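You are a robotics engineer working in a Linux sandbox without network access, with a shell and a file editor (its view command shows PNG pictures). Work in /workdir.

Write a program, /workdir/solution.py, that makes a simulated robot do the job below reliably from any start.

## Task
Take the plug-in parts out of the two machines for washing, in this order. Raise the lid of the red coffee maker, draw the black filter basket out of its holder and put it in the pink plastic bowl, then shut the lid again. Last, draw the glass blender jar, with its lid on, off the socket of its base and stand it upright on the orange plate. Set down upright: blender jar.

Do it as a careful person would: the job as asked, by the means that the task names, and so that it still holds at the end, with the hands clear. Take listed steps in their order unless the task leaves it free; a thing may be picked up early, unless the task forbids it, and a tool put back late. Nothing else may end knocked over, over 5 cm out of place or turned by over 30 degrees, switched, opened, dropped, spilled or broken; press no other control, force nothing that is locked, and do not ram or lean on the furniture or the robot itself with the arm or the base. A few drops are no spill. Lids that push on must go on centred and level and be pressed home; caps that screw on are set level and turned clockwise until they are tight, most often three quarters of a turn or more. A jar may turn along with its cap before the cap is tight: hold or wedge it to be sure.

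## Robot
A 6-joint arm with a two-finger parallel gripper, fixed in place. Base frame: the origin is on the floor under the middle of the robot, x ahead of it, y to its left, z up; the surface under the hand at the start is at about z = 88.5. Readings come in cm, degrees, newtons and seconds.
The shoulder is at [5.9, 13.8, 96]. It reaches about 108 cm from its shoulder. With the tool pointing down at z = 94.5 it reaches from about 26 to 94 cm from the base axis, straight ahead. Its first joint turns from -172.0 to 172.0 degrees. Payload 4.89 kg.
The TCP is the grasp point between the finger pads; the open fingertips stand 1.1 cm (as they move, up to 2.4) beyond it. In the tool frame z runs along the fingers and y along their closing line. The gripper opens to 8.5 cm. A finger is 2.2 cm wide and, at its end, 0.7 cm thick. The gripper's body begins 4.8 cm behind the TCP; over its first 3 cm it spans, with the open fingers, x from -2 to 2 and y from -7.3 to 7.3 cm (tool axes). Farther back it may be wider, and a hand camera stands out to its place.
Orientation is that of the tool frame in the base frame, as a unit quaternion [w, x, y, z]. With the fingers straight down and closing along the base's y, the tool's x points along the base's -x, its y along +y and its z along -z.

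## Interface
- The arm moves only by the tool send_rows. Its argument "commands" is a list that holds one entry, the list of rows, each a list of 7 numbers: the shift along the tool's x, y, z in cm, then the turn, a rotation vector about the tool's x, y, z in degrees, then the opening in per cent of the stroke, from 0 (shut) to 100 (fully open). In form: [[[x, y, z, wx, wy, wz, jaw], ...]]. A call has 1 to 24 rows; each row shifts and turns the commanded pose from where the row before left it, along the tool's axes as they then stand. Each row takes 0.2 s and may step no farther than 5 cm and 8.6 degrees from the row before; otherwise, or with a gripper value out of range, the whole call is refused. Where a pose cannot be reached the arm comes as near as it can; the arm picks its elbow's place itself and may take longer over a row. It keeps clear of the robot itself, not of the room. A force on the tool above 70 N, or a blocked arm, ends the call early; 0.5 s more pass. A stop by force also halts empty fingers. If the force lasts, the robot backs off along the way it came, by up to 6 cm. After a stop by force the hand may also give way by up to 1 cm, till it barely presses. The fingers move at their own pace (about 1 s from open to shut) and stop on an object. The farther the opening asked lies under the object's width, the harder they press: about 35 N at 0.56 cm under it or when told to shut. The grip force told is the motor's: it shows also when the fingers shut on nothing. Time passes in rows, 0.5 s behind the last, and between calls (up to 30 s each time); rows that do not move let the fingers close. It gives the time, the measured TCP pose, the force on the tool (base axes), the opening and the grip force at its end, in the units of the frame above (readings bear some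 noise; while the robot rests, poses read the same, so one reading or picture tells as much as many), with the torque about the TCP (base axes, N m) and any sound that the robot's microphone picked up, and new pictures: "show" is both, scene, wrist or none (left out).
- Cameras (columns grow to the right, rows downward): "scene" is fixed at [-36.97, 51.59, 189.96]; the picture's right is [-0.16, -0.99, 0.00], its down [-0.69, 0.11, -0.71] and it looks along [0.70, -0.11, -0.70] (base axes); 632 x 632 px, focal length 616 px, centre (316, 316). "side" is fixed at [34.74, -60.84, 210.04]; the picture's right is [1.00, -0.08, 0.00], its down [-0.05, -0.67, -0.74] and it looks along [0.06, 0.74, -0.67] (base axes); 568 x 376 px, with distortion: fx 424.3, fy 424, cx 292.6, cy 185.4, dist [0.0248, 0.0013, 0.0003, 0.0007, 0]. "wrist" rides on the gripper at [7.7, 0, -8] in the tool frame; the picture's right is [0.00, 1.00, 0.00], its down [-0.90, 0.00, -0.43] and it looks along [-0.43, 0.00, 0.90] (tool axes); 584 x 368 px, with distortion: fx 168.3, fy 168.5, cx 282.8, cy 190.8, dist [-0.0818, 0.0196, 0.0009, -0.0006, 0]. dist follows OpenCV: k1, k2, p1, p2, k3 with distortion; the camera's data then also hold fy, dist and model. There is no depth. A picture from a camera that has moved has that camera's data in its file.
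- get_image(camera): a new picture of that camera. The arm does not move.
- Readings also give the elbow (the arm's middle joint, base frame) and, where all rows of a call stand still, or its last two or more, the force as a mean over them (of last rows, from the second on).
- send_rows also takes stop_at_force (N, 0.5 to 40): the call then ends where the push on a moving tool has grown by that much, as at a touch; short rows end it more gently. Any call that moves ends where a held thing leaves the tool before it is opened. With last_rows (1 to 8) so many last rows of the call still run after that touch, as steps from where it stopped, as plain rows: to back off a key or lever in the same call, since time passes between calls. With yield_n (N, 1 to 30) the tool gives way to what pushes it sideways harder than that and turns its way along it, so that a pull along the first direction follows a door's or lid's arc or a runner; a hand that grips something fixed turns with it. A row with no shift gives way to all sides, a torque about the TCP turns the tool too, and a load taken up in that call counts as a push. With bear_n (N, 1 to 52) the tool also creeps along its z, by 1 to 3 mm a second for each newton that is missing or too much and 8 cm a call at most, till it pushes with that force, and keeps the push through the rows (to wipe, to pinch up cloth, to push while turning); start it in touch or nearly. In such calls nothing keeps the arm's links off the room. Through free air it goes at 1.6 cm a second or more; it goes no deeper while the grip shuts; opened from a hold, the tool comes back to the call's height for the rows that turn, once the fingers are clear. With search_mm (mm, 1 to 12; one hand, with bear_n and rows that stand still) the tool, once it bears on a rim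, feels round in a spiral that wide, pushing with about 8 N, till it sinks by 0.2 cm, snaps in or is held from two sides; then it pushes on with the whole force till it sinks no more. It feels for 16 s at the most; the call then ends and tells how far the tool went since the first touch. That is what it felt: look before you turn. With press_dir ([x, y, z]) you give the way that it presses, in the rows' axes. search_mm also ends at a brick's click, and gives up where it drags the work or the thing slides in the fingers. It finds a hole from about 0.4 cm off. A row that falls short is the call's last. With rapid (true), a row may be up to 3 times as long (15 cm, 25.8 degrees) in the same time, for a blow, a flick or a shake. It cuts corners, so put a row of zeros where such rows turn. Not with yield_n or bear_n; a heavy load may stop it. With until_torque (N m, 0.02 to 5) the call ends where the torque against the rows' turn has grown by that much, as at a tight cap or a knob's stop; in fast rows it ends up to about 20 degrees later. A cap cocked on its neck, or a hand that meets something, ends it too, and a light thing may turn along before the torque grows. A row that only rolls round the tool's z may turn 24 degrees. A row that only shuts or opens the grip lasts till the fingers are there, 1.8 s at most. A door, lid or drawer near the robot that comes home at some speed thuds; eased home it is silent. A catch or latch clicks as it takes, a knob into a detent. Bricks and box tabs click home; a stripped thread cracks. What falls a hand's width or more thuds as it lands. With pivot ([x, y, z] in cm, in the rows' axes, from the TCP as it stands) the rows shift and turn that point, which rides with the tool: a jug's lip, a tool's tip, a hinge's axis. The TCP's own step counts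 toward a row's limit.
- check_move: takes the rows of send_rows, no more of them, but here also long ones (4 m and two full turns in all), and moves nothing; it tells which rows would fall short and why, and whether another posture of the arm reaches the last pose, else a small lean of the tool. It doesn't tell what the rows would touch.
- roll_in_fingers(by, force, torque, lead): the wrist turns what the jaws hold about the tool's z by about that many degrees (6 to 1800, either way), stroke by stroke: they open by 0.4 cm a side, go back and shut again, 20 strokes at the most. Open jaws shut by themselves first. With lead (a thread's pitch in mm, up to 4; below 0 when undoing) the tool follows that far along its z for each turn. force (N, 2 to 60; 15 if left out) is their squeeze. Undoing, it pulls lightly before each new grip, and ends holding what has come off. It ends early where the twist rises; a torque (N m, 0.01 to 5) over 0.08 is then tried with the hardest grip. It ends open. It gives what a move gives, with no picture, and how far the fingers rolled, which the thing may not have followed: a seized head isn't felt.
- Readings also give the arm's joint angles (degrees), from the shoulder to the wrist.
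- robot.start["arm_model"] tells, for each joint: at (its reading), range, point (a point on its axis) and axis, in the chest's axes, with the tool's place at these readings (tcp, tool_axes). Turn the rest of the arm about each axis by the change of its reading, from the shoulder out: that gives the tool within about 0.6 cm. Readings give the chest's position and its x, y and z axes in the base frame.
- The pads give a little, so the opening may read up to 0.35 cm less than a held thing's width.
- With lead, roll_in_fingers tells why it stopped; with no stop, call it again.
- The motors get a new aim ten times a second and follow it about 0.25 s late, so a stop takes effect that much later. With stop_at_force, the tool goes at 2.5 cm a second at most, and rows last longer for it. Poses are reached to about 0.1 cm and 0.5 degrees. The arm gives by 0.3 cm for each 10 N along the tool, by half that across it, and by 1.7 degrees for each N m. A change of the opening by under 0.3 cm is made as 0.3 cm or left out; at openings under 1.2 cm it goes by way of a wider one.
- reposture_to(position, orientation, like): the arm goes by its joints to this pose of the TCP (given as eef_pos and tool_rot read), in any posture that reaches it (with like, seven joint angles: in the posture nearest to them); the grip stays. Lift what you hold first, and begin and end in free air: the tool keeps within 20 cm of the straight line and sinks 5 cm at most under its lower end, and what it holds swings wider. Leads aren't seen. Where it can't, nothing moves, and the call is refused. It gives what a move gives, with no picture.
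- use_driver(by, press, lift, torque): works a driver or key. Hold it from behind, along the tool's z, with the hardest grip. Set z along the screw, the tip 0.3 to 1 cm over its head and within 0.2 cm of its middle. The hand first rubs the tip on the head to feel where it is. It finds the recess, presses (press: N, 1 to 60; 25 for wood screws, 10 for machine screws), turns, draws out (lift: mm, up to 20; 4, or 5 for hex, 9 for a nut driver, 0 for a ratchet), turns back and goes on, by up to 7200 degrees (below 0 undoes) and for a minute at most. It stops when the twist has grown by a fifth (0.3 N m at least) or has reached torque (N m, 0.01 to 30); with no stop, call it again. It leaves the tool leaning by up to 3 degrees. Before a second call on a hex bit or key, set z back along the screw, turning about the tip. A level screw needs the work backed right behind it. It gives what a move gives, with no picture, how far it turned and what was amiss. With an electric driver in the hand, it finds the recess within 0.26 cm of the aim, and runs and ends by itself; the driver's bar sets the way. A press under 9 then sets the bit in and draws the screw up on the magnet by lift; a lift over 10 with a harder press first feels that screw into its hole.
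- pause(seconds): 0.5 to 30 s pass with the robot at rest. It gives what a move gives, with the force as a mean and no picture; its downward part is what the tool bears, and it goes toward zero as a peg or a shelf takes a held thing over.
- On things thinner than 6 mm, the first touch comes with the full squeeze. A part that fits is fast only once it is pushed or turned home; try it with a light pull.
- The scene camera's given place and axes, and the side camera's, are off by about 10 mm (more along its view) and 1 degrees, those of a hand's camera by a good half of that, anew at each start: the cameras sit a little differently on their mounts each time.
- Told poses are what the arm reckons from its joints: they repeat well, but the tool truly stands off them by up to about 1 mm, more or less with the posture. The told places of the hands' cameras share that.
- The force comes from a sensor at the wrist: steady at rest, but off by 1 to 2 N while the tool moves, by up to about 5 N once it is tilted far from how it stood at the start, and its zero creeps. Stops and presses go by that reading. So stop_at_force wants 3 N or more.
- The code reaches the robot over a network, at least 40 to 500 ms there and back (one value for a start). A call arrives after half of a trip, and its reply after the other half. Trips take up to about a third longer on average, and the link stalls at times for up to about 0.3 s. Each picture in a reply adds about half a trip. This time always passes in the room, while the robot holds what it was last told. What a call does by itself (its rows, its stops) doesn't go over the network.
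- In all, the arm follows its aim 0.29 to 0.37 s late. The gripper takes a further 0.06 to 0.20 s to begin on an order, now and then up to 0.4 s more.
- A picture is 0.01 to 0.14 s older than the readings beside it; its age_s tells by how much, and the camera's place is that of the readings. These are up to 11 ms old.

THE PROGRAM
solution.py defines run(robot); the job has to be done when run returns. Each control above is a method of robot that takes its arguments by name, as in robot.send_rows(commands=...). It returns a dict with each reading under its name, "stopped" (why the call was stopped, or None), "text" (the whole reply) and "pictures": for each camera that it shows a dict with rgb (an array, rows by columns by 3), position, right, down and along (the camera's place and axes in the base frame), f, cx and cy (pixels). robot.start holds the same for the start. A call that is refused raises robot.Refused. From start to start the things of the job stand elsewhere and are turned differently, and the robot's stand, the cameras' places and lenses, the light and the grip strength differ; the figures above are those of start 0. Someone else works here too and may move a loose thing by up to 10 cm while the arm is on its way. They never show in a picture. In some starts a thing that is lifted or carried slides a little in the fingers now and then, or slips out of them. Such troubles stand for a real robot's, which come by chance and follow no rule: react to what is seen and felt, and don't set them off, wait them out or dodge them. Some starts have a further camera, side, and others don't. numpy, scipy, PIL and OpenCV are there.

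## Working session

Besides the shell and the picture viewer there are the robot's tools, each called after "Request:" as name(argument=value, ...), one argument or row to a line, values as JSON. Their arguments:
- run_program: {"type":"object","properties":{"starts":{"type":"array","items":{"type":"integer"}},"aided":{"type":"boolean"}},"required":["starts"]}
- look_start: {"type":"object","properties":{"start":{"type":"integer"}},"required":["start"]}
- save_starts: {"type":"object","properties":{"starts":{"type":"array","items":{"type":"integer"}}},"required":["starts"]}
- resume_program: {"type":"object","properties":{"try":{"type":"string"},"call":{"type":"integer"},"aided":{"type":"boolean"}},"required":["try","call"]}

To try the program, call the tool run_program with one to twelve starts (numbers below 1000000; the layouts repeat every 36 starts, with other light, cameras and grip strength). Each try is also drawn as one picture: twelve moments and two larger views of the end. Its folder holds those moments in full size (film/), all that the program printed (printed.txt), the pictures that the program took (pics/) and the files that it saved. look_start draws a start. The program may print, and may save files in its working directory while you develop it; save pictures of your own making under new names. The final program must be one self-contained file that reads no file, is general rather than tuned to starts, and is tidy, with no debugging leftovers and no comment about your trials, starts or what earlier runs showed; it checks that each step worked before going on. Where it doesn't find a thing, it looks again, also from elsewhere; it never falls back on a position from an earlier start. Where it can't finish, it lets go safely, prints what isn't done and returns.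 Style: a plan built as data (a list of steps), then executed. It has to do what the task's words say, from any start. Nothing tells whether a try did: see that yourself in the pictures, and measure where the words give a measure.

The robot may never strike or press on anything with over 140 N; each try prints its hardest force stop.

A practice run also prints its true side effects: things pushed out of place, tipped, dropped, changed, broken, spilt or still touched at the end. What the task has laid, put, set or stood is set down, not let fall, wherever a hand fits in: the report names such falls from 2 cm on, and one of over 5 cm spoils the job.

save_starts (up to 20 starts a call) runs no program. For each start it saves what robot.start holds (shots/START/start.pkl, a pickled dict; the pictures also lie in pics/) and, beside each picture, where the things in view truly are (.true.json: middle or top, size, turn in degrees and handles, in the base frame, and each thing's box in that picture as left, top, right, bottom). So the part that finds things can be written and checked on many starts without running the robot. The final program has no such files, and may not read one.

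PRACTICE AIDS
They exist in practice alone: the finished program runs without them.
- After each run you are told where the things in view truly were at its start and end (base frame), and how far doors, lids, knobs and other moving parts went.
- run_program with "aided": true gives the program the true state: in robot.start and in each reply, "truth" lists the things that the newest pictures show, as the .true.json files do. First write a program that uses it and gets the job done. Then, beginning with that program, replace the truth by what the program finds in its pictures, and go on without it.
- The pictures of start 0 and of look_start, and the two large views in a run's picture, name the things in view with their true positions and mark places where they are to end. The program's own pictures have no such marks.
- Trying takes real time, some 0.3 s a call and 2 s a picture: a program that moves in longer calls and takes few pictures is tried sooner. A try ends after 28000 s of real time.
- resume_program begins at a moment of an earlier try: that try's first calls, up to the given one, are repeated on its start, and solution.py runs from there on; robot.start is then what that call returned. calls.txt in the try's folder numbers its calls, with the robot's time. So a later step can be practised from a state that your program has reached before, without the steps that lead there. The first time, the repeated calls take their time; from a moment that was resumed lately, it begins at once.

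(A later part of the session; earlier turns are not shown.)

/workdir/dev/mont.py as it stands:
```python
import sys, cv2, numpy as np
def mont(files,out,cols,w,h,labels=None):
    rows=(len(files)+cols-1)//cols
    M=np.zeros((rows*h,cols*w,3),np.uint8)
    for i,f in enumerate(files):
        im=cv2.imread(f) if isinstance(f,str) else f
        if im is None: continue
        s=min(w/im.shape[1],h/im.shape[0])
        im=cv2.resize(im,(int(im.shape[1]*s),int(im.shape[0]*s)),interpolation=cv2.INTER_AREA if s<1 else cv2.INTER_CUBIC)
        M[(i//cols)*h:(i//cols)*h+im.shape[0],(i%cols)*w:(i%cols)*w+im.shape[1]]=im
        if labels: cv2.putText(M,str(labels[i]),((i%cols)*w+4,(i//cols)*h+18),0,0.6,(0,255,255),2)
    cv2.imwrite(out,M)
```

View /workdir/dev/m_scene0.png

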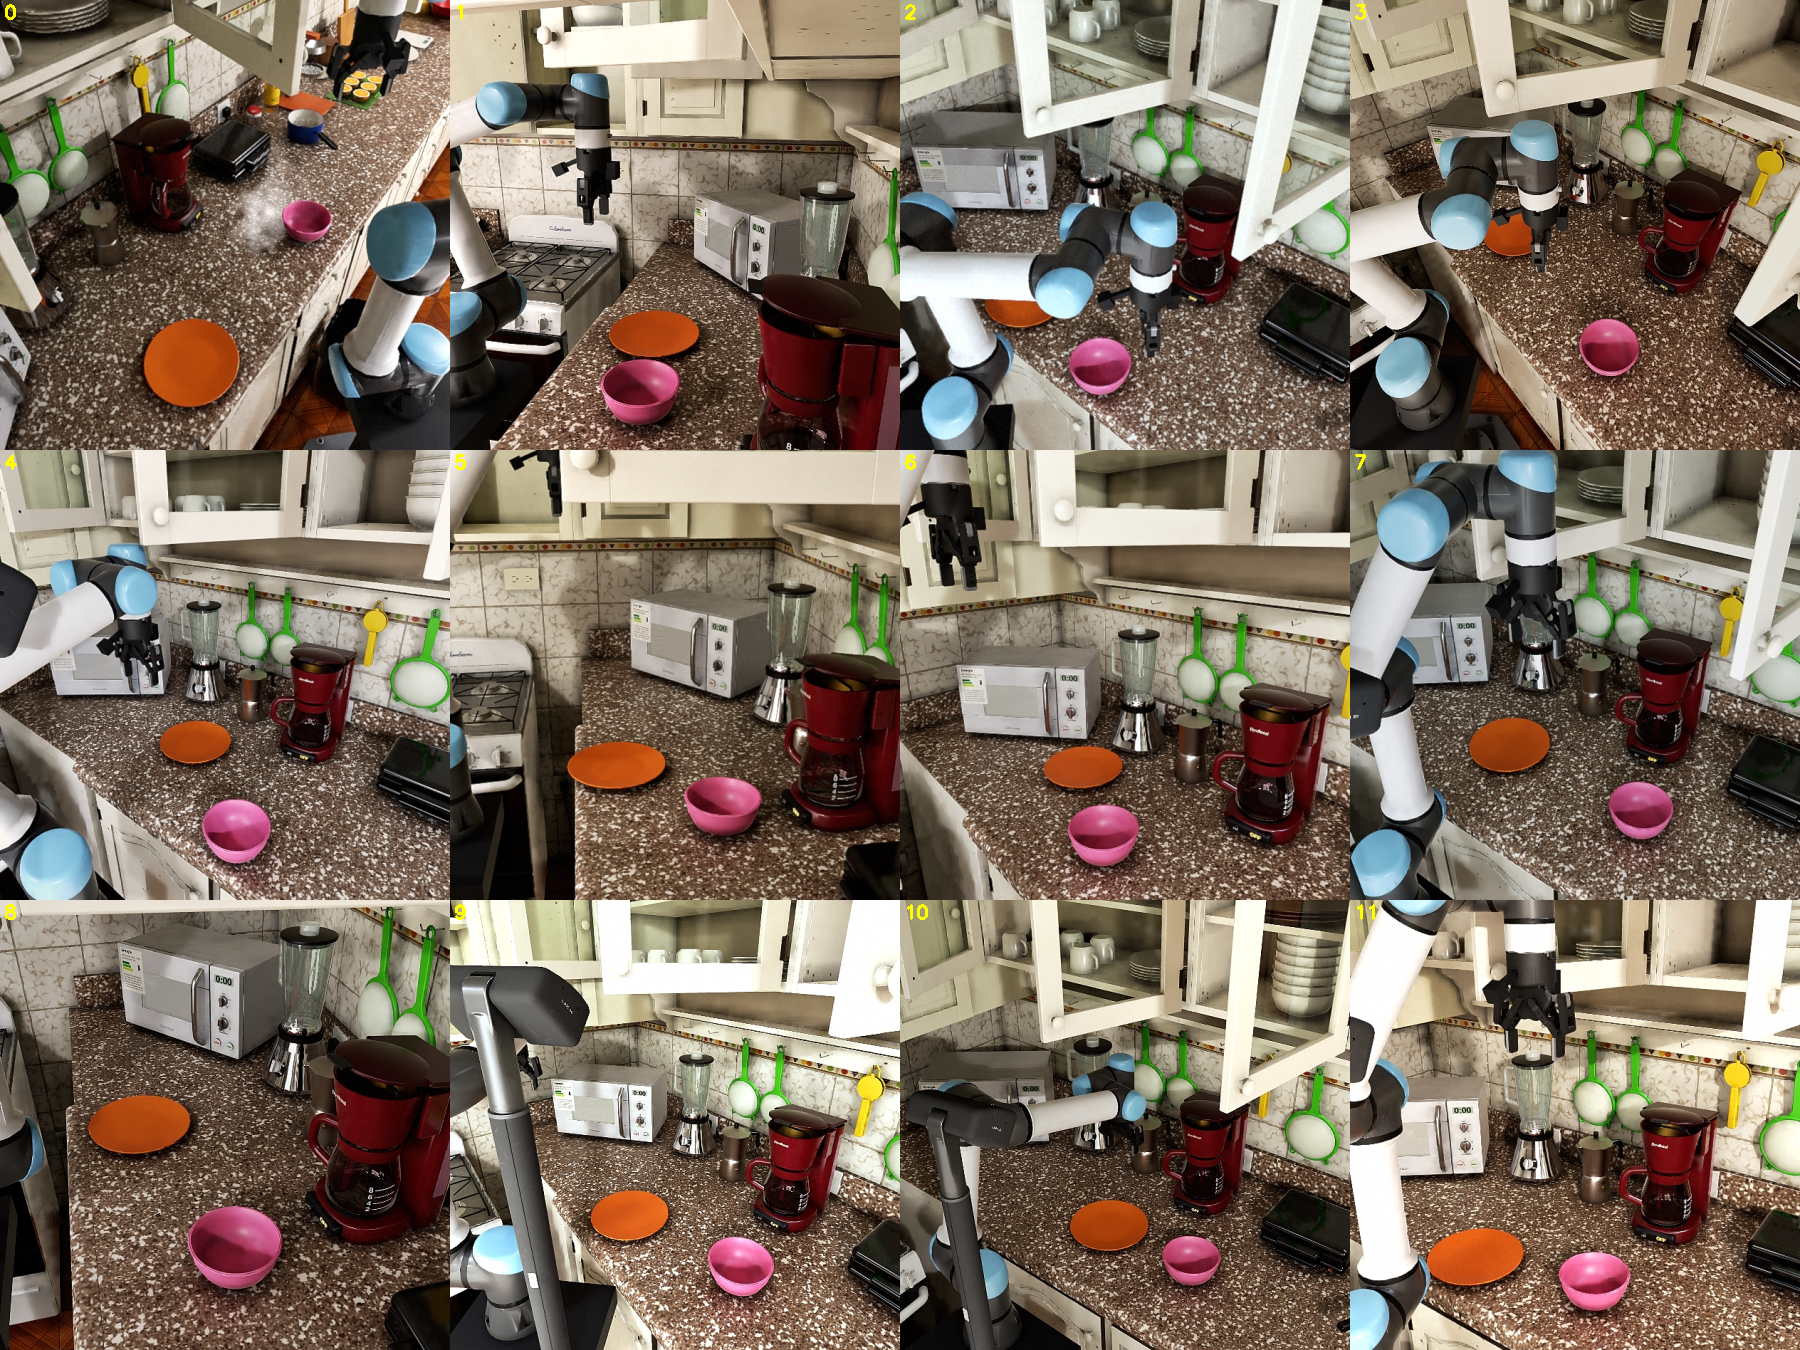

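```bash
cd /workdir; cat > dev/tab2.py <<'E'
import pickle, json, glob, numpy as np
# room frame: origin at basket centre, x toward wall (fitted), y along counter
allth={}
for s in range(40):
    d=pickle.load(open(f'shots/{s}/start.pkl','rb'))
    th={}
    for f in glob.glob(f'shots/{s}/pics/*.true.json'):
        for t in json.load(open(f))['things']: th[t['name']]=t
    b=th['filter basket']; a=np.radians(b['yaw']+84); c=np.array(b['centre'][:2])
    R=np.array([[np.cos(a),np.sin(a)],[-np.sin(a),np.cos(a)]])
    L=lambda p:np.round(R@(np.array(p[:2])-c),1).tolist()
    print(s,'yaw',round(np.degrees(a)),'bask',c,'robot',L([0,0]),'eef',L(d['eef_pos']),d['eef_pos'][2],'bowl',L(th['plastic bowl']['centre']),'plate',L(th['plastic plate']['centre']),'jar',L(th['blender jar']['centre']),th['blender jar']['yaw']-b['yaw'],th['coffee maker lid']['now'],'cam',L(d['pictures']['scene']['position']),d['pictures']['scene']['position'][2],len(d['pictures']))
    for n,t in th.items():
        if n not in allth:
            allth[n]=dict(c=L(t['centre'])+[t['centre'][2]],size=t.get('size'),yaw=(t['yaw']-np.degrees(a)) if 'yaw' in t else None,z=t.get('foot_top_z'),h=[L(h)+[h[2]] for h in t.get('handles',[])],piv=L(t['pivot'])+[t['pivot'][2]] if 'pivot' in t else None,now=t.get('now'))
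for n,t in allth.items(): print(n,t)
E
python3 dev/tab2.py
```

```text
0 yaw 45 bask [71.4 52.3] robot [-87.5, 13.5] eef [-52.1, -2.5] 147.47 bowl [-39.2, -18.4] plate [-38.7, 38.0] jar [5.9, 50.8] 192.0 8.8 cam [-77.1, 76.1] 189.96 3
1 yaw 0 bask [ 82.5 -18.5] robot [-82.5, 18.5] eef [-44.5, 28.7] 122.96 bowl [-29.2, 9.9] plate [-33.7, 37.1] jar [5.9, 50.8] 192.0 8.8 cam [-6.9, -63.0] 148.74 3
2 yaw 45 bask [71.4 45.2] robot [-82.4, 18.5] eef [-49.4, -16.9] 122.97 bowl [-45.2, -0.1] plate [-39.9, 34.6] jar [5.9, 50.8] 192.0 8.8 cam [-105.6, -56.3] 204.71 3
3 yaw 45 bask [74.9 41.7] robot [-82.4, 23.5] eef [-43.6, 8.5] 122.93 bowl [-36.5, -6.9] plate [-28.1, 47.2] jar [6.0, 50.7] 192.0 8.8 cam [-74.7, -37.4] 184.31 3
4 yaw 0 bask [ 82.5 -13.5] robot [-82.5, 13.5] eef [-44.4, 24.8] 122.95 bowl [-45.0, -4.6] plate [-22.0, 28.9] jar [5.9, 50.8] 192.0 8.8 cam [-94.9, -40.6] 160.51 3
5 yaw 0 bask [ 87.5 -18.5] robot [-87.5, 18.5] eef [-54.0, 38.1] 147.47 bowl [-23.5, -2.4] plate [-43.0, 23.4] jar [5.9, 50.8] 192.0 8.8 cam [-48.6, -103.2] 156.73 3
6 yaw 0 bask [ 87.5 -13.5] robot [-87.5, 13.5] eef [-53.9, 32.8] 147.51 bowl [-34.7, 18.5] plate [-17.4, 47.9] jar [5.9, 50.8] 192.0 8.8 cam [-83.3, -39.4] 155.29 3
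7 yaw 0 bask [ 82.5 -23.5] robot [-82.5, 23.5] eef [-51.3, 0.5] 147.5 bowl [-28.4, -10.5] plate [-25.9, 33.7] jar [5.9, 50.8] 192.0 8.8 cam [-110.1, -49.6] 193.08 3
8 yaw 0 bask [ 82.5 -18.5] robot [-82.5, 18.5] eef [-51.3, -4.5] 147.52 bowl [-25.9, -7.1] plate [-36.2, 37.1] jar [5.9, 50.8] 192.0 8.8 cam [-42.4, -66.4] 161.11 3
9 yaw -45 bask [ 41.7 -67.9] robot [-77.5, 18.5] eef [-52.7, 65.9] 122.94 bowl [-29.7, -8.9] plate [-38.1, 27.1] jar [5.9, 50.8] 192.0 8.8 cam [-80.6, -48.5] 159.18 3
10 yaw 0 bask [ 77.5 -18.5] robot [-77.5, 18.5] eef [-13.5, 20.8] 106.81 bowl [-30.1, -15.5] plate [-29.1, 13.6] jar [5.9, 50.8] 192.0 8.8 cam [-137.9, -80.5] 208.72 3
11 yaw 0 bask [ 82.5 -23.5] robot [-82.5, 23.5] eef [-50.7, 1.3] 147.46 bowl [-34.5, -0.1] plate [-39.6, 30.9] jar [5.9, 50.8] 192.0 8.8 cam [-117.4, -55.0] 168.37 3
12 yaw 0 bask [ 82.5 -18.5] robot [-82.5, 18.5] eef [-52.7, -6.3] 147.49 bowl [-32.6, -9.7] plate [-24.2, 39.4] jar [5.9, 50.8] 192.0 8.8 cam [-38.6, 52.9] 215.42 3
13 yaw 0 bask [ 82.5 -13.5] robot [-82.5, 13.5] eef [-44.3, 26.9] 122.98 bowl [-21.4, 17.8] plate [-23.0, 49.4] jar [5.9, 50.8] 192.0 8.8 cam [-32.6, -60.4] 151.07 3
14 yaw 0 bask [ 87.5 -18.5] robot [-87.5, 18.5] eef [-60.4, -9.3] 147.46 bowl [-38.0, -11.1] plate [-34.4, 28.3] jar [5.9, 50.8] 192.0 8.8 cam [-80.6, -41.4] 178.7 3
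15 yaw 0 bask [ 82.5 -13.5] robot [-82.5, 13.5] eef [-31.7, 21.6] 122.91 bowl [-45.9, -14.2] plate [-39.1, 9.2] jar [5.9, 50.8] 192.0 8.8 cam [-33.0, -81.5] 143.61 3
16 yaw 0 bask [ 82.5 -13.5] robot [-82.5, 13.5] eef [-50.4, 35.4] 147.47 bowl [-26.9, -3.5] plate [-43.6, 38.5] jar [5.9, 50.8] 192.0 8.8 cam [-87.3, -37.5] 175.17 3
17 yaw 0 bask [ 82.5 -13.5] robot [-82.5, 13.5] eef [-50.4, -8.3] 147.5 bowl [-26.5, -15.2] plate [-34.0, 21.2] jar [5.9, 50.8] 192.0 8.8 cam [-13.1, -77.8] 153.68 3
18 yaw 0 bask [ 87.5 -18.5] robot [-87.5, 18.5] eef [-54.8, -2.4] 147.46 bowl [-24.8, 2.3] plate [-35.1, 28.7] jar [5.9, 50.8] 192.0 8.8 cam [-73.2, -27.4] 184.24 3
19 yaw 0 bask [ 87.5 -23.5] robot [-87.5, 23.5] eef [-49.8, 31.6] 122.94 bowl [-29.6, -4.0] plate [-28.5, 41.3] jar [5.9, 50.8] 192.0 8.8 cam [-80.4, -44.6] 154.82 3
20 yaw -45 bask [ 45.2 -64.3] robot [-77.4, 13.5] eef [-55.9, 63.7] 122.88 bowl [-28.6, -8.4] plate [-24.1, 39.5] jar [5.9, 50.8] 192.0 8.8 cam [-47.0, -68.9] 144.24 3
21 yaw 0 bask [ 82.5 -18.5] robot [-82.5, 18.5] eef [-51.6, -5.1] 147.41 bowl [-41.8, -21.0] plate [-28.6, 25.2] jar [5.9, 50.8] 192.0 8.8 cam [-81.9, -42.6] 192.5 3
22 yaw 0 bask [ 82.5 -18.5] robot [-82.5, 18.5] eef [-44.4, 29.0] 122.92 bowl [-40.3, 14.5] plate [-37.4, 40.3] jar [5.9, 50.8] 192.0 8.8 cam [-73.6, -50.3] 155.68 3
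23 yaw 0 bask [ 82.5 -18.5] robot [-82.5, 18.5] eef [-48.5, 37.2] 147.48 bowl [-24.1, -3.6] plate [-39.7, 38.0] jar [5.9, 50.8] 192.0 8.8 cam [-113.0, -49.2] 188.64 3
24 yaw 0 bask [ 82.5 -13.5] robot [-82.5, 13.5] eef [-49.6, 34.1] 147.48 bowl [-34.4, -11.3] plate [-24.2, 43.8] jar [5.9, 50.8] 192.0 8.8 cam [-7.8, -75.0] 146.94 3
25 yaw 0 bask [ 82.5 -23.5] robot [-82.5, 23.5] eef [-44.3, 30.3] 147.54 bowl [-45.1, 15.7] plate [-26.5, 45.9] jar [5.9, 50.8] 192.0 8.8 cam [-69.1, 88.9] 187.86 3
26 yaw 0 bask [ 87.5 -13.5] robot [-87.5, 13.5] eef [-36.5, 23.7] 122.94 bowl [-31.4, -9.3] plate [-30.1, 27.9] jar [5.9, 50.8] 192.0 8.8 cam [-74.0, -43.8] 174.04 3
27 yaw 0 bask [ 82.5 -18.5] robot [-82.5, 18.5] eef [-44.5, 28.6] 122.95 bowl [-23.5, 2.0] plate [-31.7, 42.0] jar [5.9, 50.8] 192.0 8.8 cam [-75.7, -29.2] 177.11 3
28 yaw 0 bask [ 77.5 -13.5] robot [-77.5, 13.5] eef [-43.2, -4.6] 147.46 bowl [-32.9, 6.1] plate [-22.5, 47.4] jar [5.9, 50.8] 192.0 8.8 cam [-69.9, -48.3] 154.47 3
29 yaw 0 bask [ 77.5 -23.5] robot [-77.5, 23.5] eef [-40.3, 45.4] 122.97 bowl [-41.0, -9.0] plate [-32.8, 24.6] jar [5.9, 50.8] 192.0 8.8 cam [-72.6, -39.7] 187.77 3
30 yaw 0 bask [ 82.5 -18.5] robot [-82.5, 18.5] eef [-47.8, 0.9] 147.47 bowl [-25.6, -7.3] plate [-24.2, 38.8] jar [5.9, 50.8] 192.0 8.8 cam [-73.0, -53.0] 150.18 3
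31 yaw 0 bask [ 77.5 -23.5] robot [-77.5, 23.5] eef [-13.8, 24.3] 106.81 bowl [-26.8, -19.7] plate [-25.7, 45.2] jar [5.9, 50.8] 192.0 8.8 cam [-94.2, -77.6] 189.73 3
32 yaw 0 bask [ 77.5 -18.5] robot [-77.5, 18.5] eef [-12.7, 25.8] 106.72 bowl [-33.3, 4.4] plate [-33.7, 48.0] jar [5.9, 50.8] 192.0 8.8 cam [-82.1, -83.7] 152.01 3
33 yaw 0 bask [ 77.5 -18.5] robot [-77.5, 18.5] eef [-12.7, 25.5] 106.78 bowl [-40.4, 6.7] plate [-33.7, 44.7] jar [5.9, 50.8] 192.0 8.8 cam [-93.4, -29.4] 162.94 3
34 yaw 0 bask [ 77.5 -13.5] robot [-77.5, 13.5] eef [-40.9, 0.6] 147.45 bowl [-38.7, -10.0] plate [-21.6, 39.8] jar [5.9, 50.8] 192.0 8.8 cam [-52.0, -108.0] 154.91 3
35 yaw 0 bask [ 82.5 -13.5] robot [-82.5, 13.5] eef [-45.6, 1.7] 147.46 bowl [-37.1, -15.1] plate [-26.6, 35.5] jar [5.9, 50.8] 192.0 8.8 cam [-79.3, -46.0] 179.71 3
36 yaw 45 bask [71.4 52.3] robot [-87.5, 13.5] eef [-56.5, 36.9] 147.48 bowl [-39.2, -18.4] plate [-38.8, 38.1] jar [5.9, 50.8] 192.0 8.8 cam [-78.2, -41.6] 189.74 3
37 yaw 0 bask [ 82.5 -18.5] robot [-82.5, 18.5] eef [-48.3, 36.9] 147.44 bowl [-29.2, 9.9] plate [-33.7, 37.1] jar [5.9, 50.8] 192.0 8.8 cam [-82.4, -29.9] 170.41 3
38 yaw 45 bask [71.4 45.2] robot [-82.4, 18.5] eef [-49.4, -16.9] 122.94 bowl [-45.2, -0.1] plate [-39.9, 34.6] jar [5.9, 50.8] 192.0 8.8 cam [-84.2, -32.0] 189.24 3
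39 yaw 45 bask [74.9 41.7] robot [-82.4, 23.5] eef [-33.6, 0.4] 122.96 bowl [-36.5, -6.9] plate [-28.1, 47.2] jar [6.0, 50.7] 192.0 8.8 cam [-28.5, -74.2] 140.77 3
coffee maker lid {'c': [3.1, 0.3, 120.2], 'size': None, 'yaw': None, 'z': None, 'h': [[-8.3, -0.8, 121.9]], 'piv': [12.4, 1.3, 118.8], 'now': 8.8}
filter basket {'c': [0.0, 0.0, 113.0], 'size': [12.2, 11.6, 9.6], 'yaw': np.float64(-84.0), 'z': [108.2, 117.8], 'h': [[0.0, 0.0, 117.4]], 'piv': None, 'now': None}
plastic bowl {'c': [-39.2, -18.4, 91.8], 'size': [14.8, 14.1, 6.6], 'yaw': np.float64(-172.0), 'z': [88.5, 95.1], 'h': [], 'piv': None, 'now': None}
blender jar {'c': [5.9, 50.8, 113.8], 'size': [16.1, 11.8, 23.5], 'yaw': np.float64(108.0), 'z': [102.0, 125.5], 'h': [[3.7, 57.6, 117.5]], 'piv': None, 'now': None}
plastic plate {'c': [-38.7, 38.0, 89.5], 'size': [23.0, 23.0, 2.0], 'yaw': np.float64(-199.0), 'z': [88.5, 90.5], 'h': [], 'piv': None, 'now': None}
crockery cupboard middle door {'c': [-29.4, 9.8, 178.5], 'size': None, 'yaw': None, 'z': None, 'h': [[-45.7, 12.4, 158.3]], 'piv': [-11.6, 2.3, 153.3], 'now': 70.0}
microwave door {'c': [-21.8, 80.8, 102.5], 'size': None, 'yaw': None, 'z': None, 'h': [[-16.8, 67.4, 102.5]], 'piv': [-33.0, 93.6, 90.3], 'now': 0.0}
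moka pot top {'c': [5.7, 23.7, 102.9], 'size': [14.2, 9.7, 12.6], 'yaw': np.float64(-30.0), 'z': [96.6, 109.2], 'h': [[11.1, 20.6, 102.1]], 'piv': None, 'now': None}
coffee carafe {'c': [-1.7, 2.7, 99.6], 'size': [19.4, 12.4, 14.3], 'yaw': np.float64(121.0), 'z': [92.4, 106.7], 'h': [[-5.9, 9.7, 101.4]], 'piv': None, 'now': None}
moka pot {'c': [4.0, 24.7, 92.5], 'size': [10.0, 10.0, 8.0], 'yaw': np.float64(-30.0), 'z': [88.5, 96.5], 'h': [], 'piv': None, 'now': None}
coffee maker switch {'c': [-8.7, 1.5, 90.3], 'size': None, 'yaw': None, 'z': None, 'h': [[-9.1, 1.4, 90.3]], 'piv': None, 'now': -0.0}
coffee maker {'c': [2.2, 0.2, 103.3], 'size': [18.0, 21.3, 29.5], 'yaw': np.float64(-84.0), 'z': [88.5, 118.0], 'h': [], 'piv': None, 'now': None}
blender dial {'c': [-0.7, 46.7, 94.9], 'size': None, 'yaw': None, 'z': None, 'h': [[-1.2, 46.5, 95.1]], 'piv': [0.0, 46.9, 94.7], 'now': 0.0}
strainer {'c': [17.1, 35.6, 119.1], 'size': [15.8, 4.6, 31.3], 'yaw': np.float64(-90.0), 'z': [103.3, 134.9], 'h': [[18.3, 35.6, 126.2]], 'piv': None, 'now': None}
blender rotor {'c': [6.5, 49.0, 105.5], 'size': None, 'yaw': None, 'z': None, 'h': [], 'piv': [6.5, 49.0, 105.3], 'now': 0.0}
blender base {'c': [6.5, 49.0, 95.8], 'size': [16.8, 16.8, 14.7], 'yaw': np.float64(-72.0), 'z': [88.5, 103.2], 'h': [], 'piv': None, 'now': None}
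blender lid {'c': [6.5, 49.0, 126.4], 'size': [13.0, 13.0, 4.2], 'yaw': np.float64(-72.0), 'z': [124.3, 128.5], 'h': [[6.5, 49.0, 127.5]], 'piv': None, 'now': None}
coffee cup {'c': [-3.7, 41.3, 158.8], 'size': [10.4, 8.0, 7.2], 'yaw': np.float64(-99.0), 'z': [155.2, 162.4], 'h': [], 'piv': None, 'now': None}
microwave power dial {'c': [-10.0, 63.6, 106.3], 'size': None, 'yaw': None, 'z': None, 'h': [[-10.4, 63.3, 106.3]], 'piv': [-9.4, 64.1, 106.3], 'now': 0.0}
microwave time dial {'c': [-10.0, 63.6, 100.0], 'size': None, 'yaw': None, 'z': None, 'h': [[-10.5, 63.2, 100.0]], 'piv': [-9.4, 64.1, 100.0], 'now': -0.0}
```

```bash
cd /workdir/dev; cat > crops.py <<'E'
from mont import *
import json
def crop(s,name,pad,cam='scene'):
    t=[t for t in json.load(open(f'../shots/{s}/pics/000_{cam}.true.json'))['things'] if t['name']==name]
    if not t or 'box' not in t[0]: return None
    l,tp,r,b=t[0]['box']; im=cv2.imread(f'../shots/{s}/pics/000_{cam}.png')
    c=((l+r)//2,(tp+b)//2); h=int(max(r-l,b-tp)*pad/2)
    return im[max(c[1]-h,0):c[1]+h,max(c[0]-h,0):c[0]+h]
S=[1,8,13,24,17,39]
mont([crop(s,'coffee maker lid',1.4) for s in S],'m1.png',3,500,500,S)
S=[1,8,13,6,30,28]
mont([crop(s,'blender jar',1.7) for s in S],'m2.png',3,500,500,S)
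E
python3 crops.py
```

```text
(no output)
```

View /workdir/dev/m1.png

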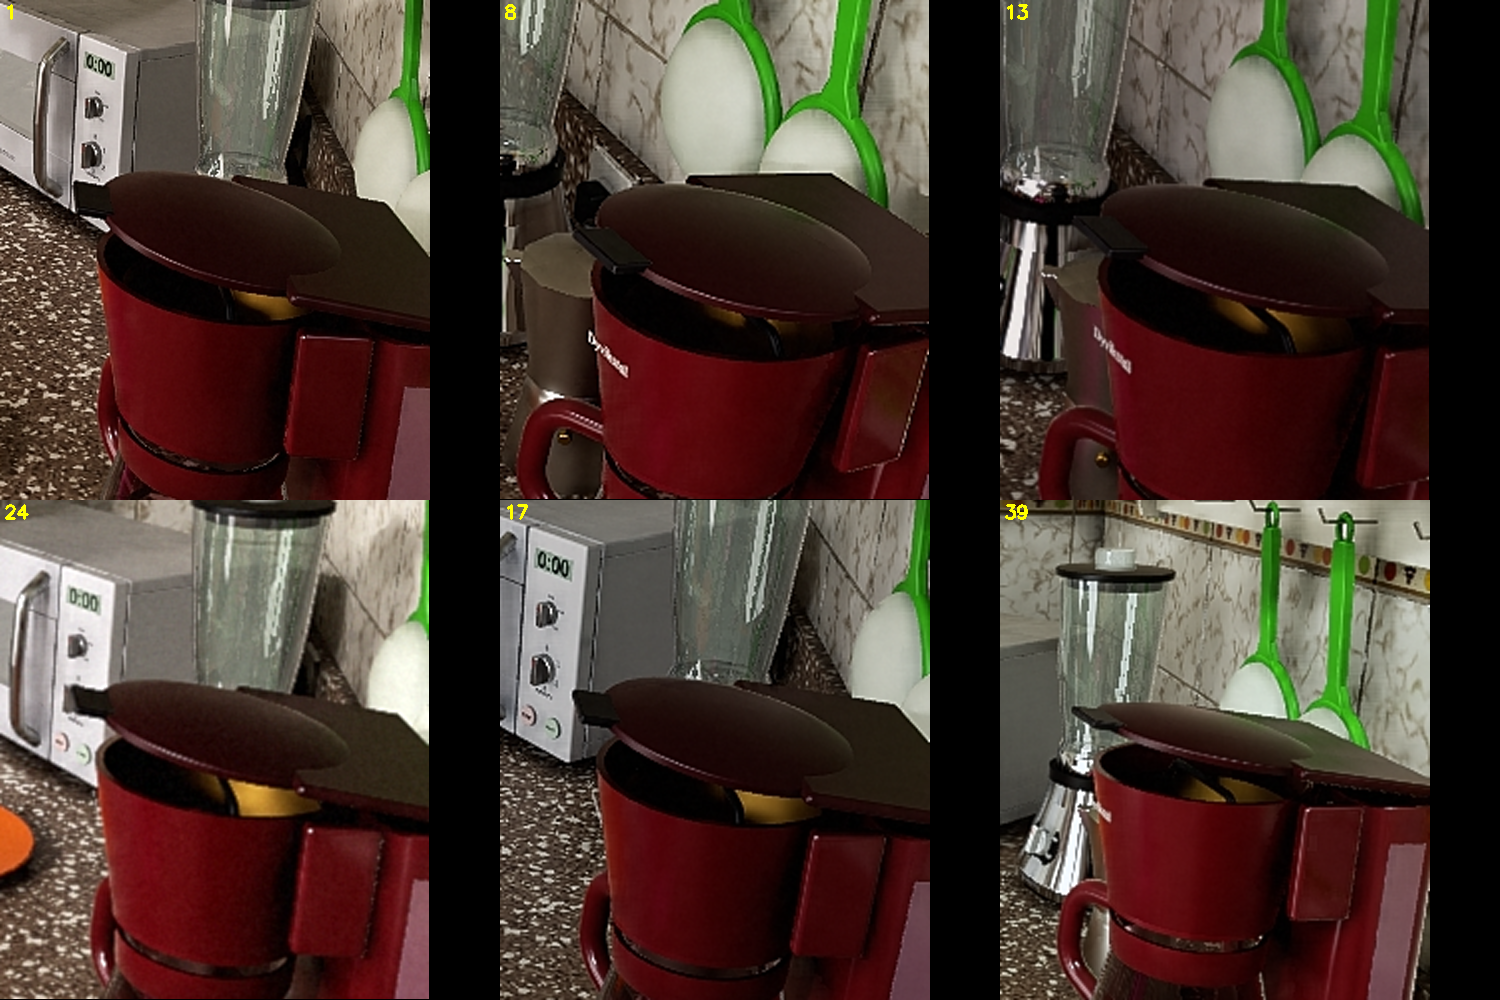

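View /workdir/dev/m2.png

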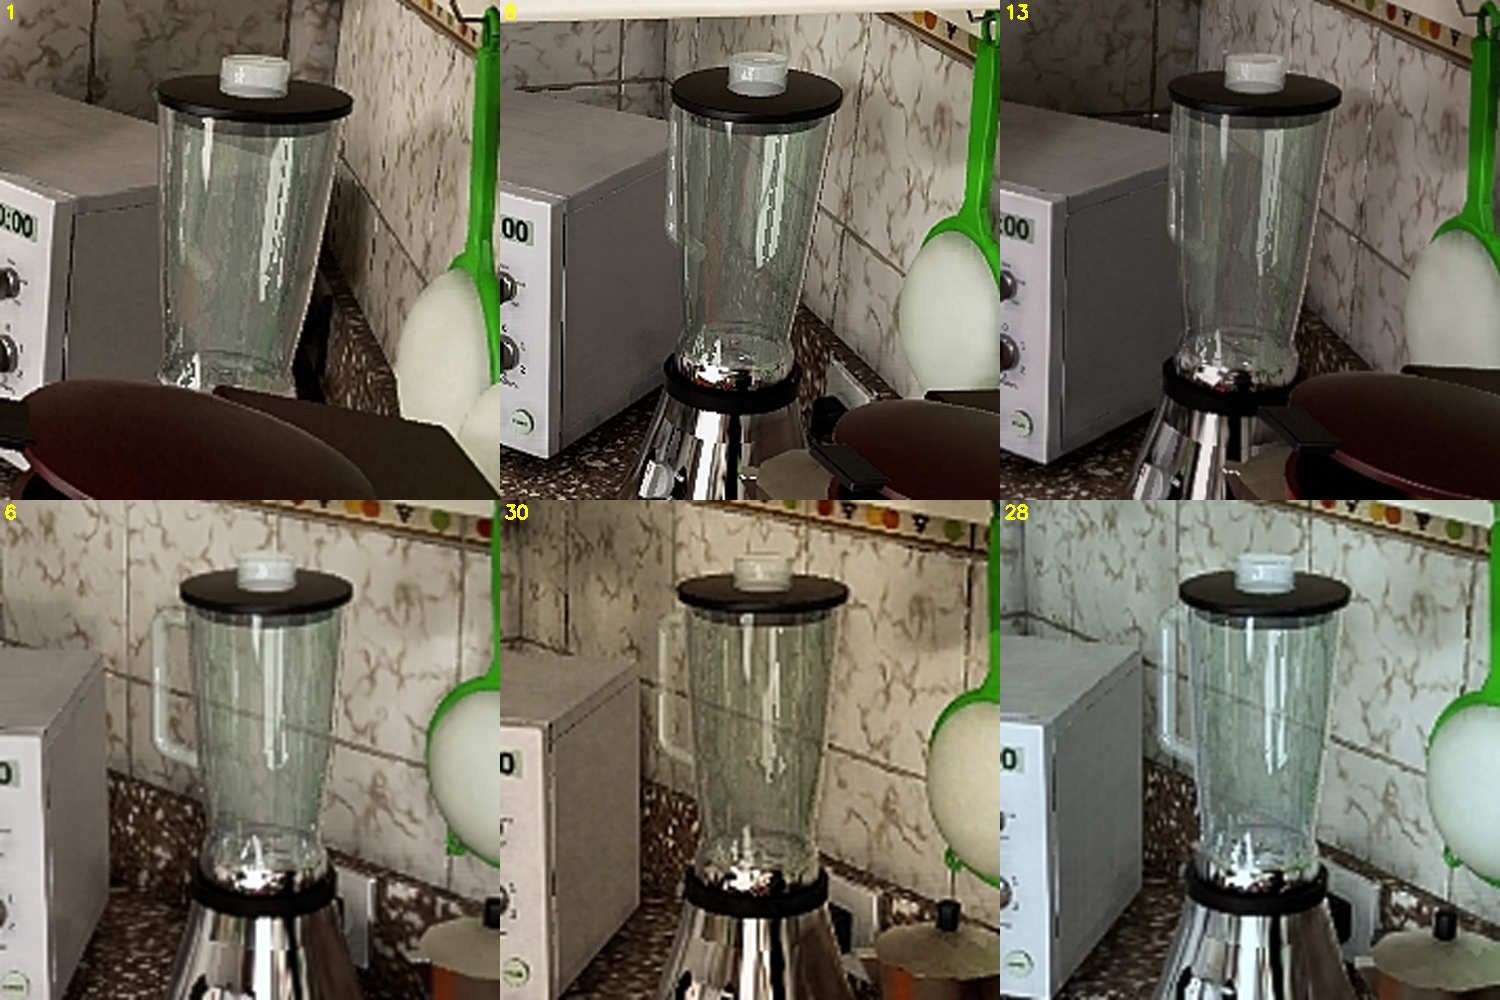

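```bash
cd /workdir/dev; cat > base.py <<'E'
import numpy as np, cv2, pickle, time
from scipy.spatial.transform import Rotation as Rot

def unit(v):
    v=np.asarray(v,float); return v/np.linalg.norm(v)
def rotv(axis,deg):
    return Rot.from_rotvec(unit(axis)*np.radians(deg)).as_matrix()
def Rz(d): return rotv([0,0,1],d)
def tool(yaw,pitch,roll=0):
    """pitch 0: down, 90: level, pointing to heading yaw"""
    return Rz(yaw)@rotv([0,1,0],-pitch)@np.diag([-1.,1,-1])@Rz(roll)
def quat2R(q): return Rot.from_quat([q[1],q[2],q[3],q[0]]).as_matrix()
def R2quat(R):
    q=Rot.from_matrix(R).as_quat(); return [float(q[3]),float(q[0]),float(q[1]),float(q[2])]

class Kin:
    def __init__(s,start):
        m=start['arm_model']; keep=[0,1,3,4,5,6]
        c=np.array(start['chest position']); A=np.array(start['chest axes']).T
        s.at=np.array(m['at'])[keep]; s.range=np.array(m['range'])[keep]
        s.point=np.array(m['point'])[keep]@A.T+c
        s.axis=np.array([unit(a) for a in np.array(m['axis'])[keep]])@A.T
        s.tcp=A@np.array(m['tcp'])+c
        s.R0=Rot.from_matrix(A@np.array(m['tool_axes']).T).as_matrix()
    def fk(s,q):
        R=np.eye(3); t=np.zeros(3); P=[];A=[]
        for i in range(6):
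            P.append(R@s.point[i]+t); A.append(R@s.axis[i])
            Q=cv2.Rodrigues(s.axis[i]*np.radians(q[i]-s.at[i]))[0]
            t=t+R@(s.point[i]-Q@s.point[i]); R=R@Q
        return R@s.tcp+t,R@s.R0,np.array(P),np.array(A)
    def ik(s,p,R,q,it=40):
        q=np.array(q,float)
        for _ in range(it):
            p1,R1,P,A=s.fk(q)
            e=np.r_[p-p1,30*cv2.Rodrigues(R@R1.T)[0].ravel()]
            if np.linalg.norm(e)<0.02: return q,True
            J=np.r_[np.cross(A,p1-P).T,30*A.T]
            d=np.degrees(np.linalg.solve(J.T@J+0.5*np.eye(6),J.T@e))
            q=np.clip(q+d*min(1,20/np.abs(d).max()),s.range[:,0],s.range[:,1])
        return q,False
E
python3 -c "
from base import *
d=pickle.load(open('../shots/1/start.pkl','rb')); k=Kin(d); print(d['arm_model'])
np.set_printoptions(precision=1,suppress=True)
q0=k.at
for p,R in [((74,-19.4,121),tool(6,90)),((74,-19.4,121),tool(6,70)),((92,-17,138),tool(6,90)),((82.5,-18.5,117),tool(6,40)),((82.5,-18.5,128),tool(6,40)),((53,-8,100),tool(6,40)),((86.2,39.2,117.5),tool(18,60)),((86.2,39.2,117.5),tool(18,45)),((91.2,44.2,117.5),tool(18,45)),((48,27,105),tool(18,45)),((40,3,105),tool(18,45)),((40,3,105),tool(-18,45)),((40,3,105),tool(18,60))]:
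    q,ok=k.ik(np.array(p),R,q0,100); print(p,ok,q,k.fk(q)[2][2:].round(0).tolist())
"
python3 -c "
import cv2
im=cv2.imread('../shots/1/pics/000_scene.png')[90:330,20:260]; cv2.imwrite('m1.png',cv2.resize(im,None,fx=4,fy=4,interpolation=cv2.INTER_CUBIC))"
```

```text
{'at': [-5.81, -22.87, 0.0, 95.04, 72.16, 89.99, -5.83], 'range': [[-170.0, 170.0], [-95.0, 112.0], [0.0, 0.0], [2.0, 164.0], [-66.0, 273.0], [-170.0, 170.0], [-175.0, 175.0]], 'point': [[6.0, 0.0, 0.0], [7.4, 13.73, 0.0], [7.4, 13.73, 0.0], [-10.36, 2.37, 39.16], [26.76, -1.41, 51.16], [28.05, 11.23, 51.16], [38.0, 10.22, 41.16]], 'axis': [[0.0, 0.0, 1.0], [0.1012, 0.9949, 0.0], [0.0, 0.0, 0.0], [0.1012, 0.9949, 0.0], [-0.1012, -0.9949, 0.0], [-0.9949, 0.1012, 0.0], [0.0, 0.0002, -1.0]], 'slides': [False, False, False, False, False, False, False], 'tcp': [38.0, 10.22, 26.96], 'tool_axes': [[-1.0, -0.0003, 0.0], [-0.0003, 1.0, 0.0002], [0.0, 0.0002, -1.0]]}
(74, -19.4, 121) True [-42.4  22.7 105.4 218.1  41.6  -0. ] [[19.0, -11.0, 135.0], [41.0, -31.0, 111.0], [50.0, -22.0, 111.0], [60.0, -21.0, 121.0]]
(74, -19.4, 121) True [-41.1  11.6 104.3 177.9  46.5 -20.2] [[13.0, -5.0, 138.0], [39.0, -28.0, 120.0], [48.0, -19.0, 120.0], [61.0, -21.0, 126.0]]
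(92, -17, 138) True [-29.4  35.1  59.  184.1  54.6  -0. ] [[28.0, -11.0, 131.0], [62.0, -31.0, 128.0], [68.0, -20.0, 128.0], [78.0, -18.0, 138.0]]
(82.5, -18.5, 117) True [-30.3  21.8  76.4 132.2  67.6 -29.4] [[20.0, -7.0, 135.0], [53.0, -27.0, 130.0], [60.0, -16.0, 130.0], [73.0, -19.0, 128.0]]
(82.5, -18.5, 128) True [-30.3  21.7  60.2 116.1  67.6 -29.4] [[20.0, -7.0, 135.0], [53.0, -27.0, 141.0], [60.0, -16.0, 141.0], [73.0, -19.0, 139.0]]
(53, -8, 100) True [-41.  -13.2 140.6 157.2  62.  -39.4] [[-1.0, 7.0, 137.0], [23.0, -14.0, 114.0], [31.0, -4.0, 114.0], [44.0, -9.0, 111.0]]
(86.2, 39.2, 117.5) True [ 17.2  34.9  69.7 164.6  89.3  -0.4] [[29.0, 8.0, 131.0], [65.0, 19.0, 121.0], [61.0, 31.0, 121.0], [75.0, 35.0, 125.0]]
(86.2, 39.2, 117.5) True [ 17.3  35.9  58.3 139.2  89.5  -0.5] [[30.0, 8.0, 130.0], [67.0, 20.0, 128.0], [63.0, 32.0, 128.0], [77.0, 36.0, 128.0]]
(91.2, 44.2, 117.5) True [ 19.7  48.6  36.5 130.   91.2   1.2] [[36.0, 11.0, 124.0], [73.0, 25.0, 128.0], [68.0, 37.0, 128.0], [82.0, 41.0, 128.0]]
(48, 27, 105) True [ 16.7 -11.1 136.4 170.3  89.1  -0.9] [[-2.0, -2.0, 138.0], [29.0, 8.0, 115.0], [25.0, 20.0, 115.0], [38.0, 24.0, 115.0]]
(40, 3, 105) True [-56.  -60.4 146.8 101.9  47.2 -67.9] [[-14.0, 31.0, 117.0], [8.0, -1.0, 119.0], [18.0, 6.0, 119.0], [30.0, -0.0, 115.0]]
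(40, 3, 105) True [-18.2 -46.  151.5 150.5  89.9  -0.2] [[-23.0, 10.0, 125.0], [13.0, -2.0, 115.0], [17.0, 11.0, 115.0], [30.0, 6.0, 115.0]]
(40, 3, 105) True [ -81.6  -75.2  145.8   54.5   31.4 -108.7] [[1.0, 41.0, 107.0], [6.0, 4.0, 120.0], [19.0, 6.0, 120.0], [28.0, -1.0, 112.0]]
```

View /workdir/dev/m1.png

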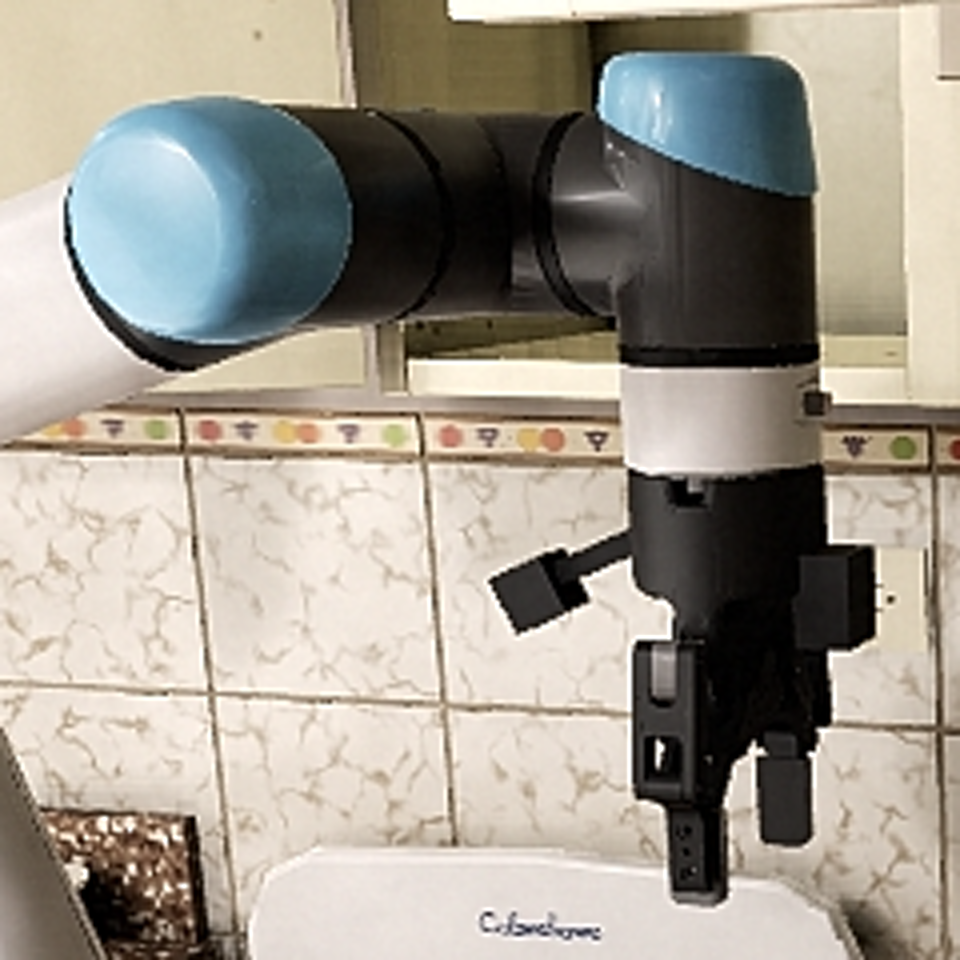

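```bash
cd /workdir/dev; cat > mover.py <<'E'

class Arm:
    def __init__(s,robot):
        s.robot=robot; s.take(robot.start); s.jaw=min(100,s.width/8.5*100); s.log=[]
        s.cp,s.cR=s.p.copy(),s.R.copy()
    def take(s,r):
        s.r=r; s.p=np.array(r['eef_pos'],float); s.R=quat2R(r['tool_rot']); s.F=np.array(r['wrist_force']); s.M=np.array(r['moment']); s.width=r['width']
        s.q=np.array(r['joint angles'])[[0,1,3,4,5,6]]
    def rows(s,poses,jaw,step,turn):
        rows=[]; p,R=s.p,s.R
        for p1,R1 in poses:
            p1=np.asarray(p1,float); w=Rot.from_matrix(R.T@R1).as_rotvec()
            n=int(max(1,np.ceil(np.linalg.norm(p1-p)/step),np.ceil(np.degrees(np.linalg.norm(w))/turn)))
            d=(p1-p)/n; dR=Rot.from_rotvec(w/n).as_matrix()
            for i in range(n):
                rows.append([*map(float,R.T@d),*map(float,np.degrees(w/n)),float(jaw)]); R=R@dR
            p=p1
        return rows
    def path(s,poses,jaw=None,step=4,turn=7,show=None,hold=0,tag='',**kw):
        if jaw is not None: s.jaw=jaw
        rows=s.rows(poses,s.jaw,step,turn)+[[0,0,0,0,0,0,float(s.jaw)]]*hold
        for i in range(0,len(rows),24):
            k=dict(kw)
            if show and i+24>=len(rows): k['show']=show
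            r=s.robot.send_rows(commands=[rows[i:i+24]],**k); s.take(r)
            if r['stopped']: break
        p1,R1=poses[-1]
        print(tag,'t',r['t'],'p',s.p,'err',np.round(s.p-p1,2),'rot %.2f'%np.degrees(Rot.from_matrix(R1.T@s.R).magnitude()),'F',s.F,'M',s.M,'w',s.width,r['finger_force'],'q',s.q,'stop',r['stopped'],[l for l in r['text'].split('\n') if 'sound' in l or 'heard' in l])
        if show: s.keep(r,tag)
        return r
    def go(s,p,R=None,**kw): return s.path([(np.asarray(p,float),s.R if R is None else R)],**kw)
    def grip(s,jaw,show=None,tag='grip'):
        s.jaw=jaw; k={'show':show} if show else {}
        r=s.robot.send_rows(commands=[[[0,0,0,0,0,0,float(jaw)]]],**k); s.take(r)
        print(tag,'t',r['t'],'p',s.p,'F',s.F,'M',s.M,'w',s.width,r['finger_force'],r['stopped'])
        if show: s.keep(r,tag)
        return r
    def snap(s,cam,tag=''):
        r=s.robot.get_image(camera=cam); s.keep(r,tag); return r
    def keep(s,r,tag):
        s.log.append(dict(tag=tag,r={k:v for k,v in r.items()}))
    def dump(s): pickle.dump(s.log,open('log.pkl','wb'))

def room(robot):
    th={t['name']:t for t in robot.start['truth']} if isinstance(robot.start['truth'],list) else None
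    return th
E
cat > x1.py <<'E'

def run(robot):
    print(type(robot.start.get('truth')), str(robot.start.get('truth'))[:600])
    a=Arm(robot); O=np.array([82.5,-18.5,0])
    try:
        W=lambda x,y,z:O+[x,y,z]
        a.go(W(-40,15,120),tool(0,20),show='wrist',tag='s0'); print(a.r['text'])
        a.go(W(-30,15,122),tool(0,50),show='wrist',tag='s1')
        a.go(W(-25,15,135),tool(0,85),show='wrist',tag='s2')
        a.go(W(-15,0,128),tool(0,50),show='wrist',tag='c0')
        a.go(W(-14,-1.5,122),tool(6,70),show='both',tag='c1')
        a.go(W(-6,-0.6,130),tool(6,60),show='wrist',tag='c2')
        a.go(W(-12,-12,128),tool(25,55),show='wrist',tag='c3')
        a.go(W(-14,10,128),tool(-20,55),show='wrist',tag='c4')
        a.go(W(-8,16,124),tool(-40,55),show='wrist',tag='c5')
        a.go(W(-16,30,122),tool(18,55),show='wrist',tag='b0')
        a.go(W(-14,46,122),tool(18,55),show='wrist',tag='b1')
        a.go(W(-6,53,121),tool(18,55),show='both',tag='b2')
        a.go(W(-3,55.4,119),tool(18,55),show='wrist',tag='b3')
        a.go(W(-8,45,114),tool(18,60),show='wrist',tag='b4')
        a.go(W(-8,45,135),tool(18,55),show='wrist',tag='b5')
        a.go(W(-25,30,120),tool(18,30),show='wrist',tag='e')
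        a.grip(0,show='wrist')
    finally: a.dump()
E
cat base.py mover.py x1.py > ../solution.py
```

```text
(no output)
```

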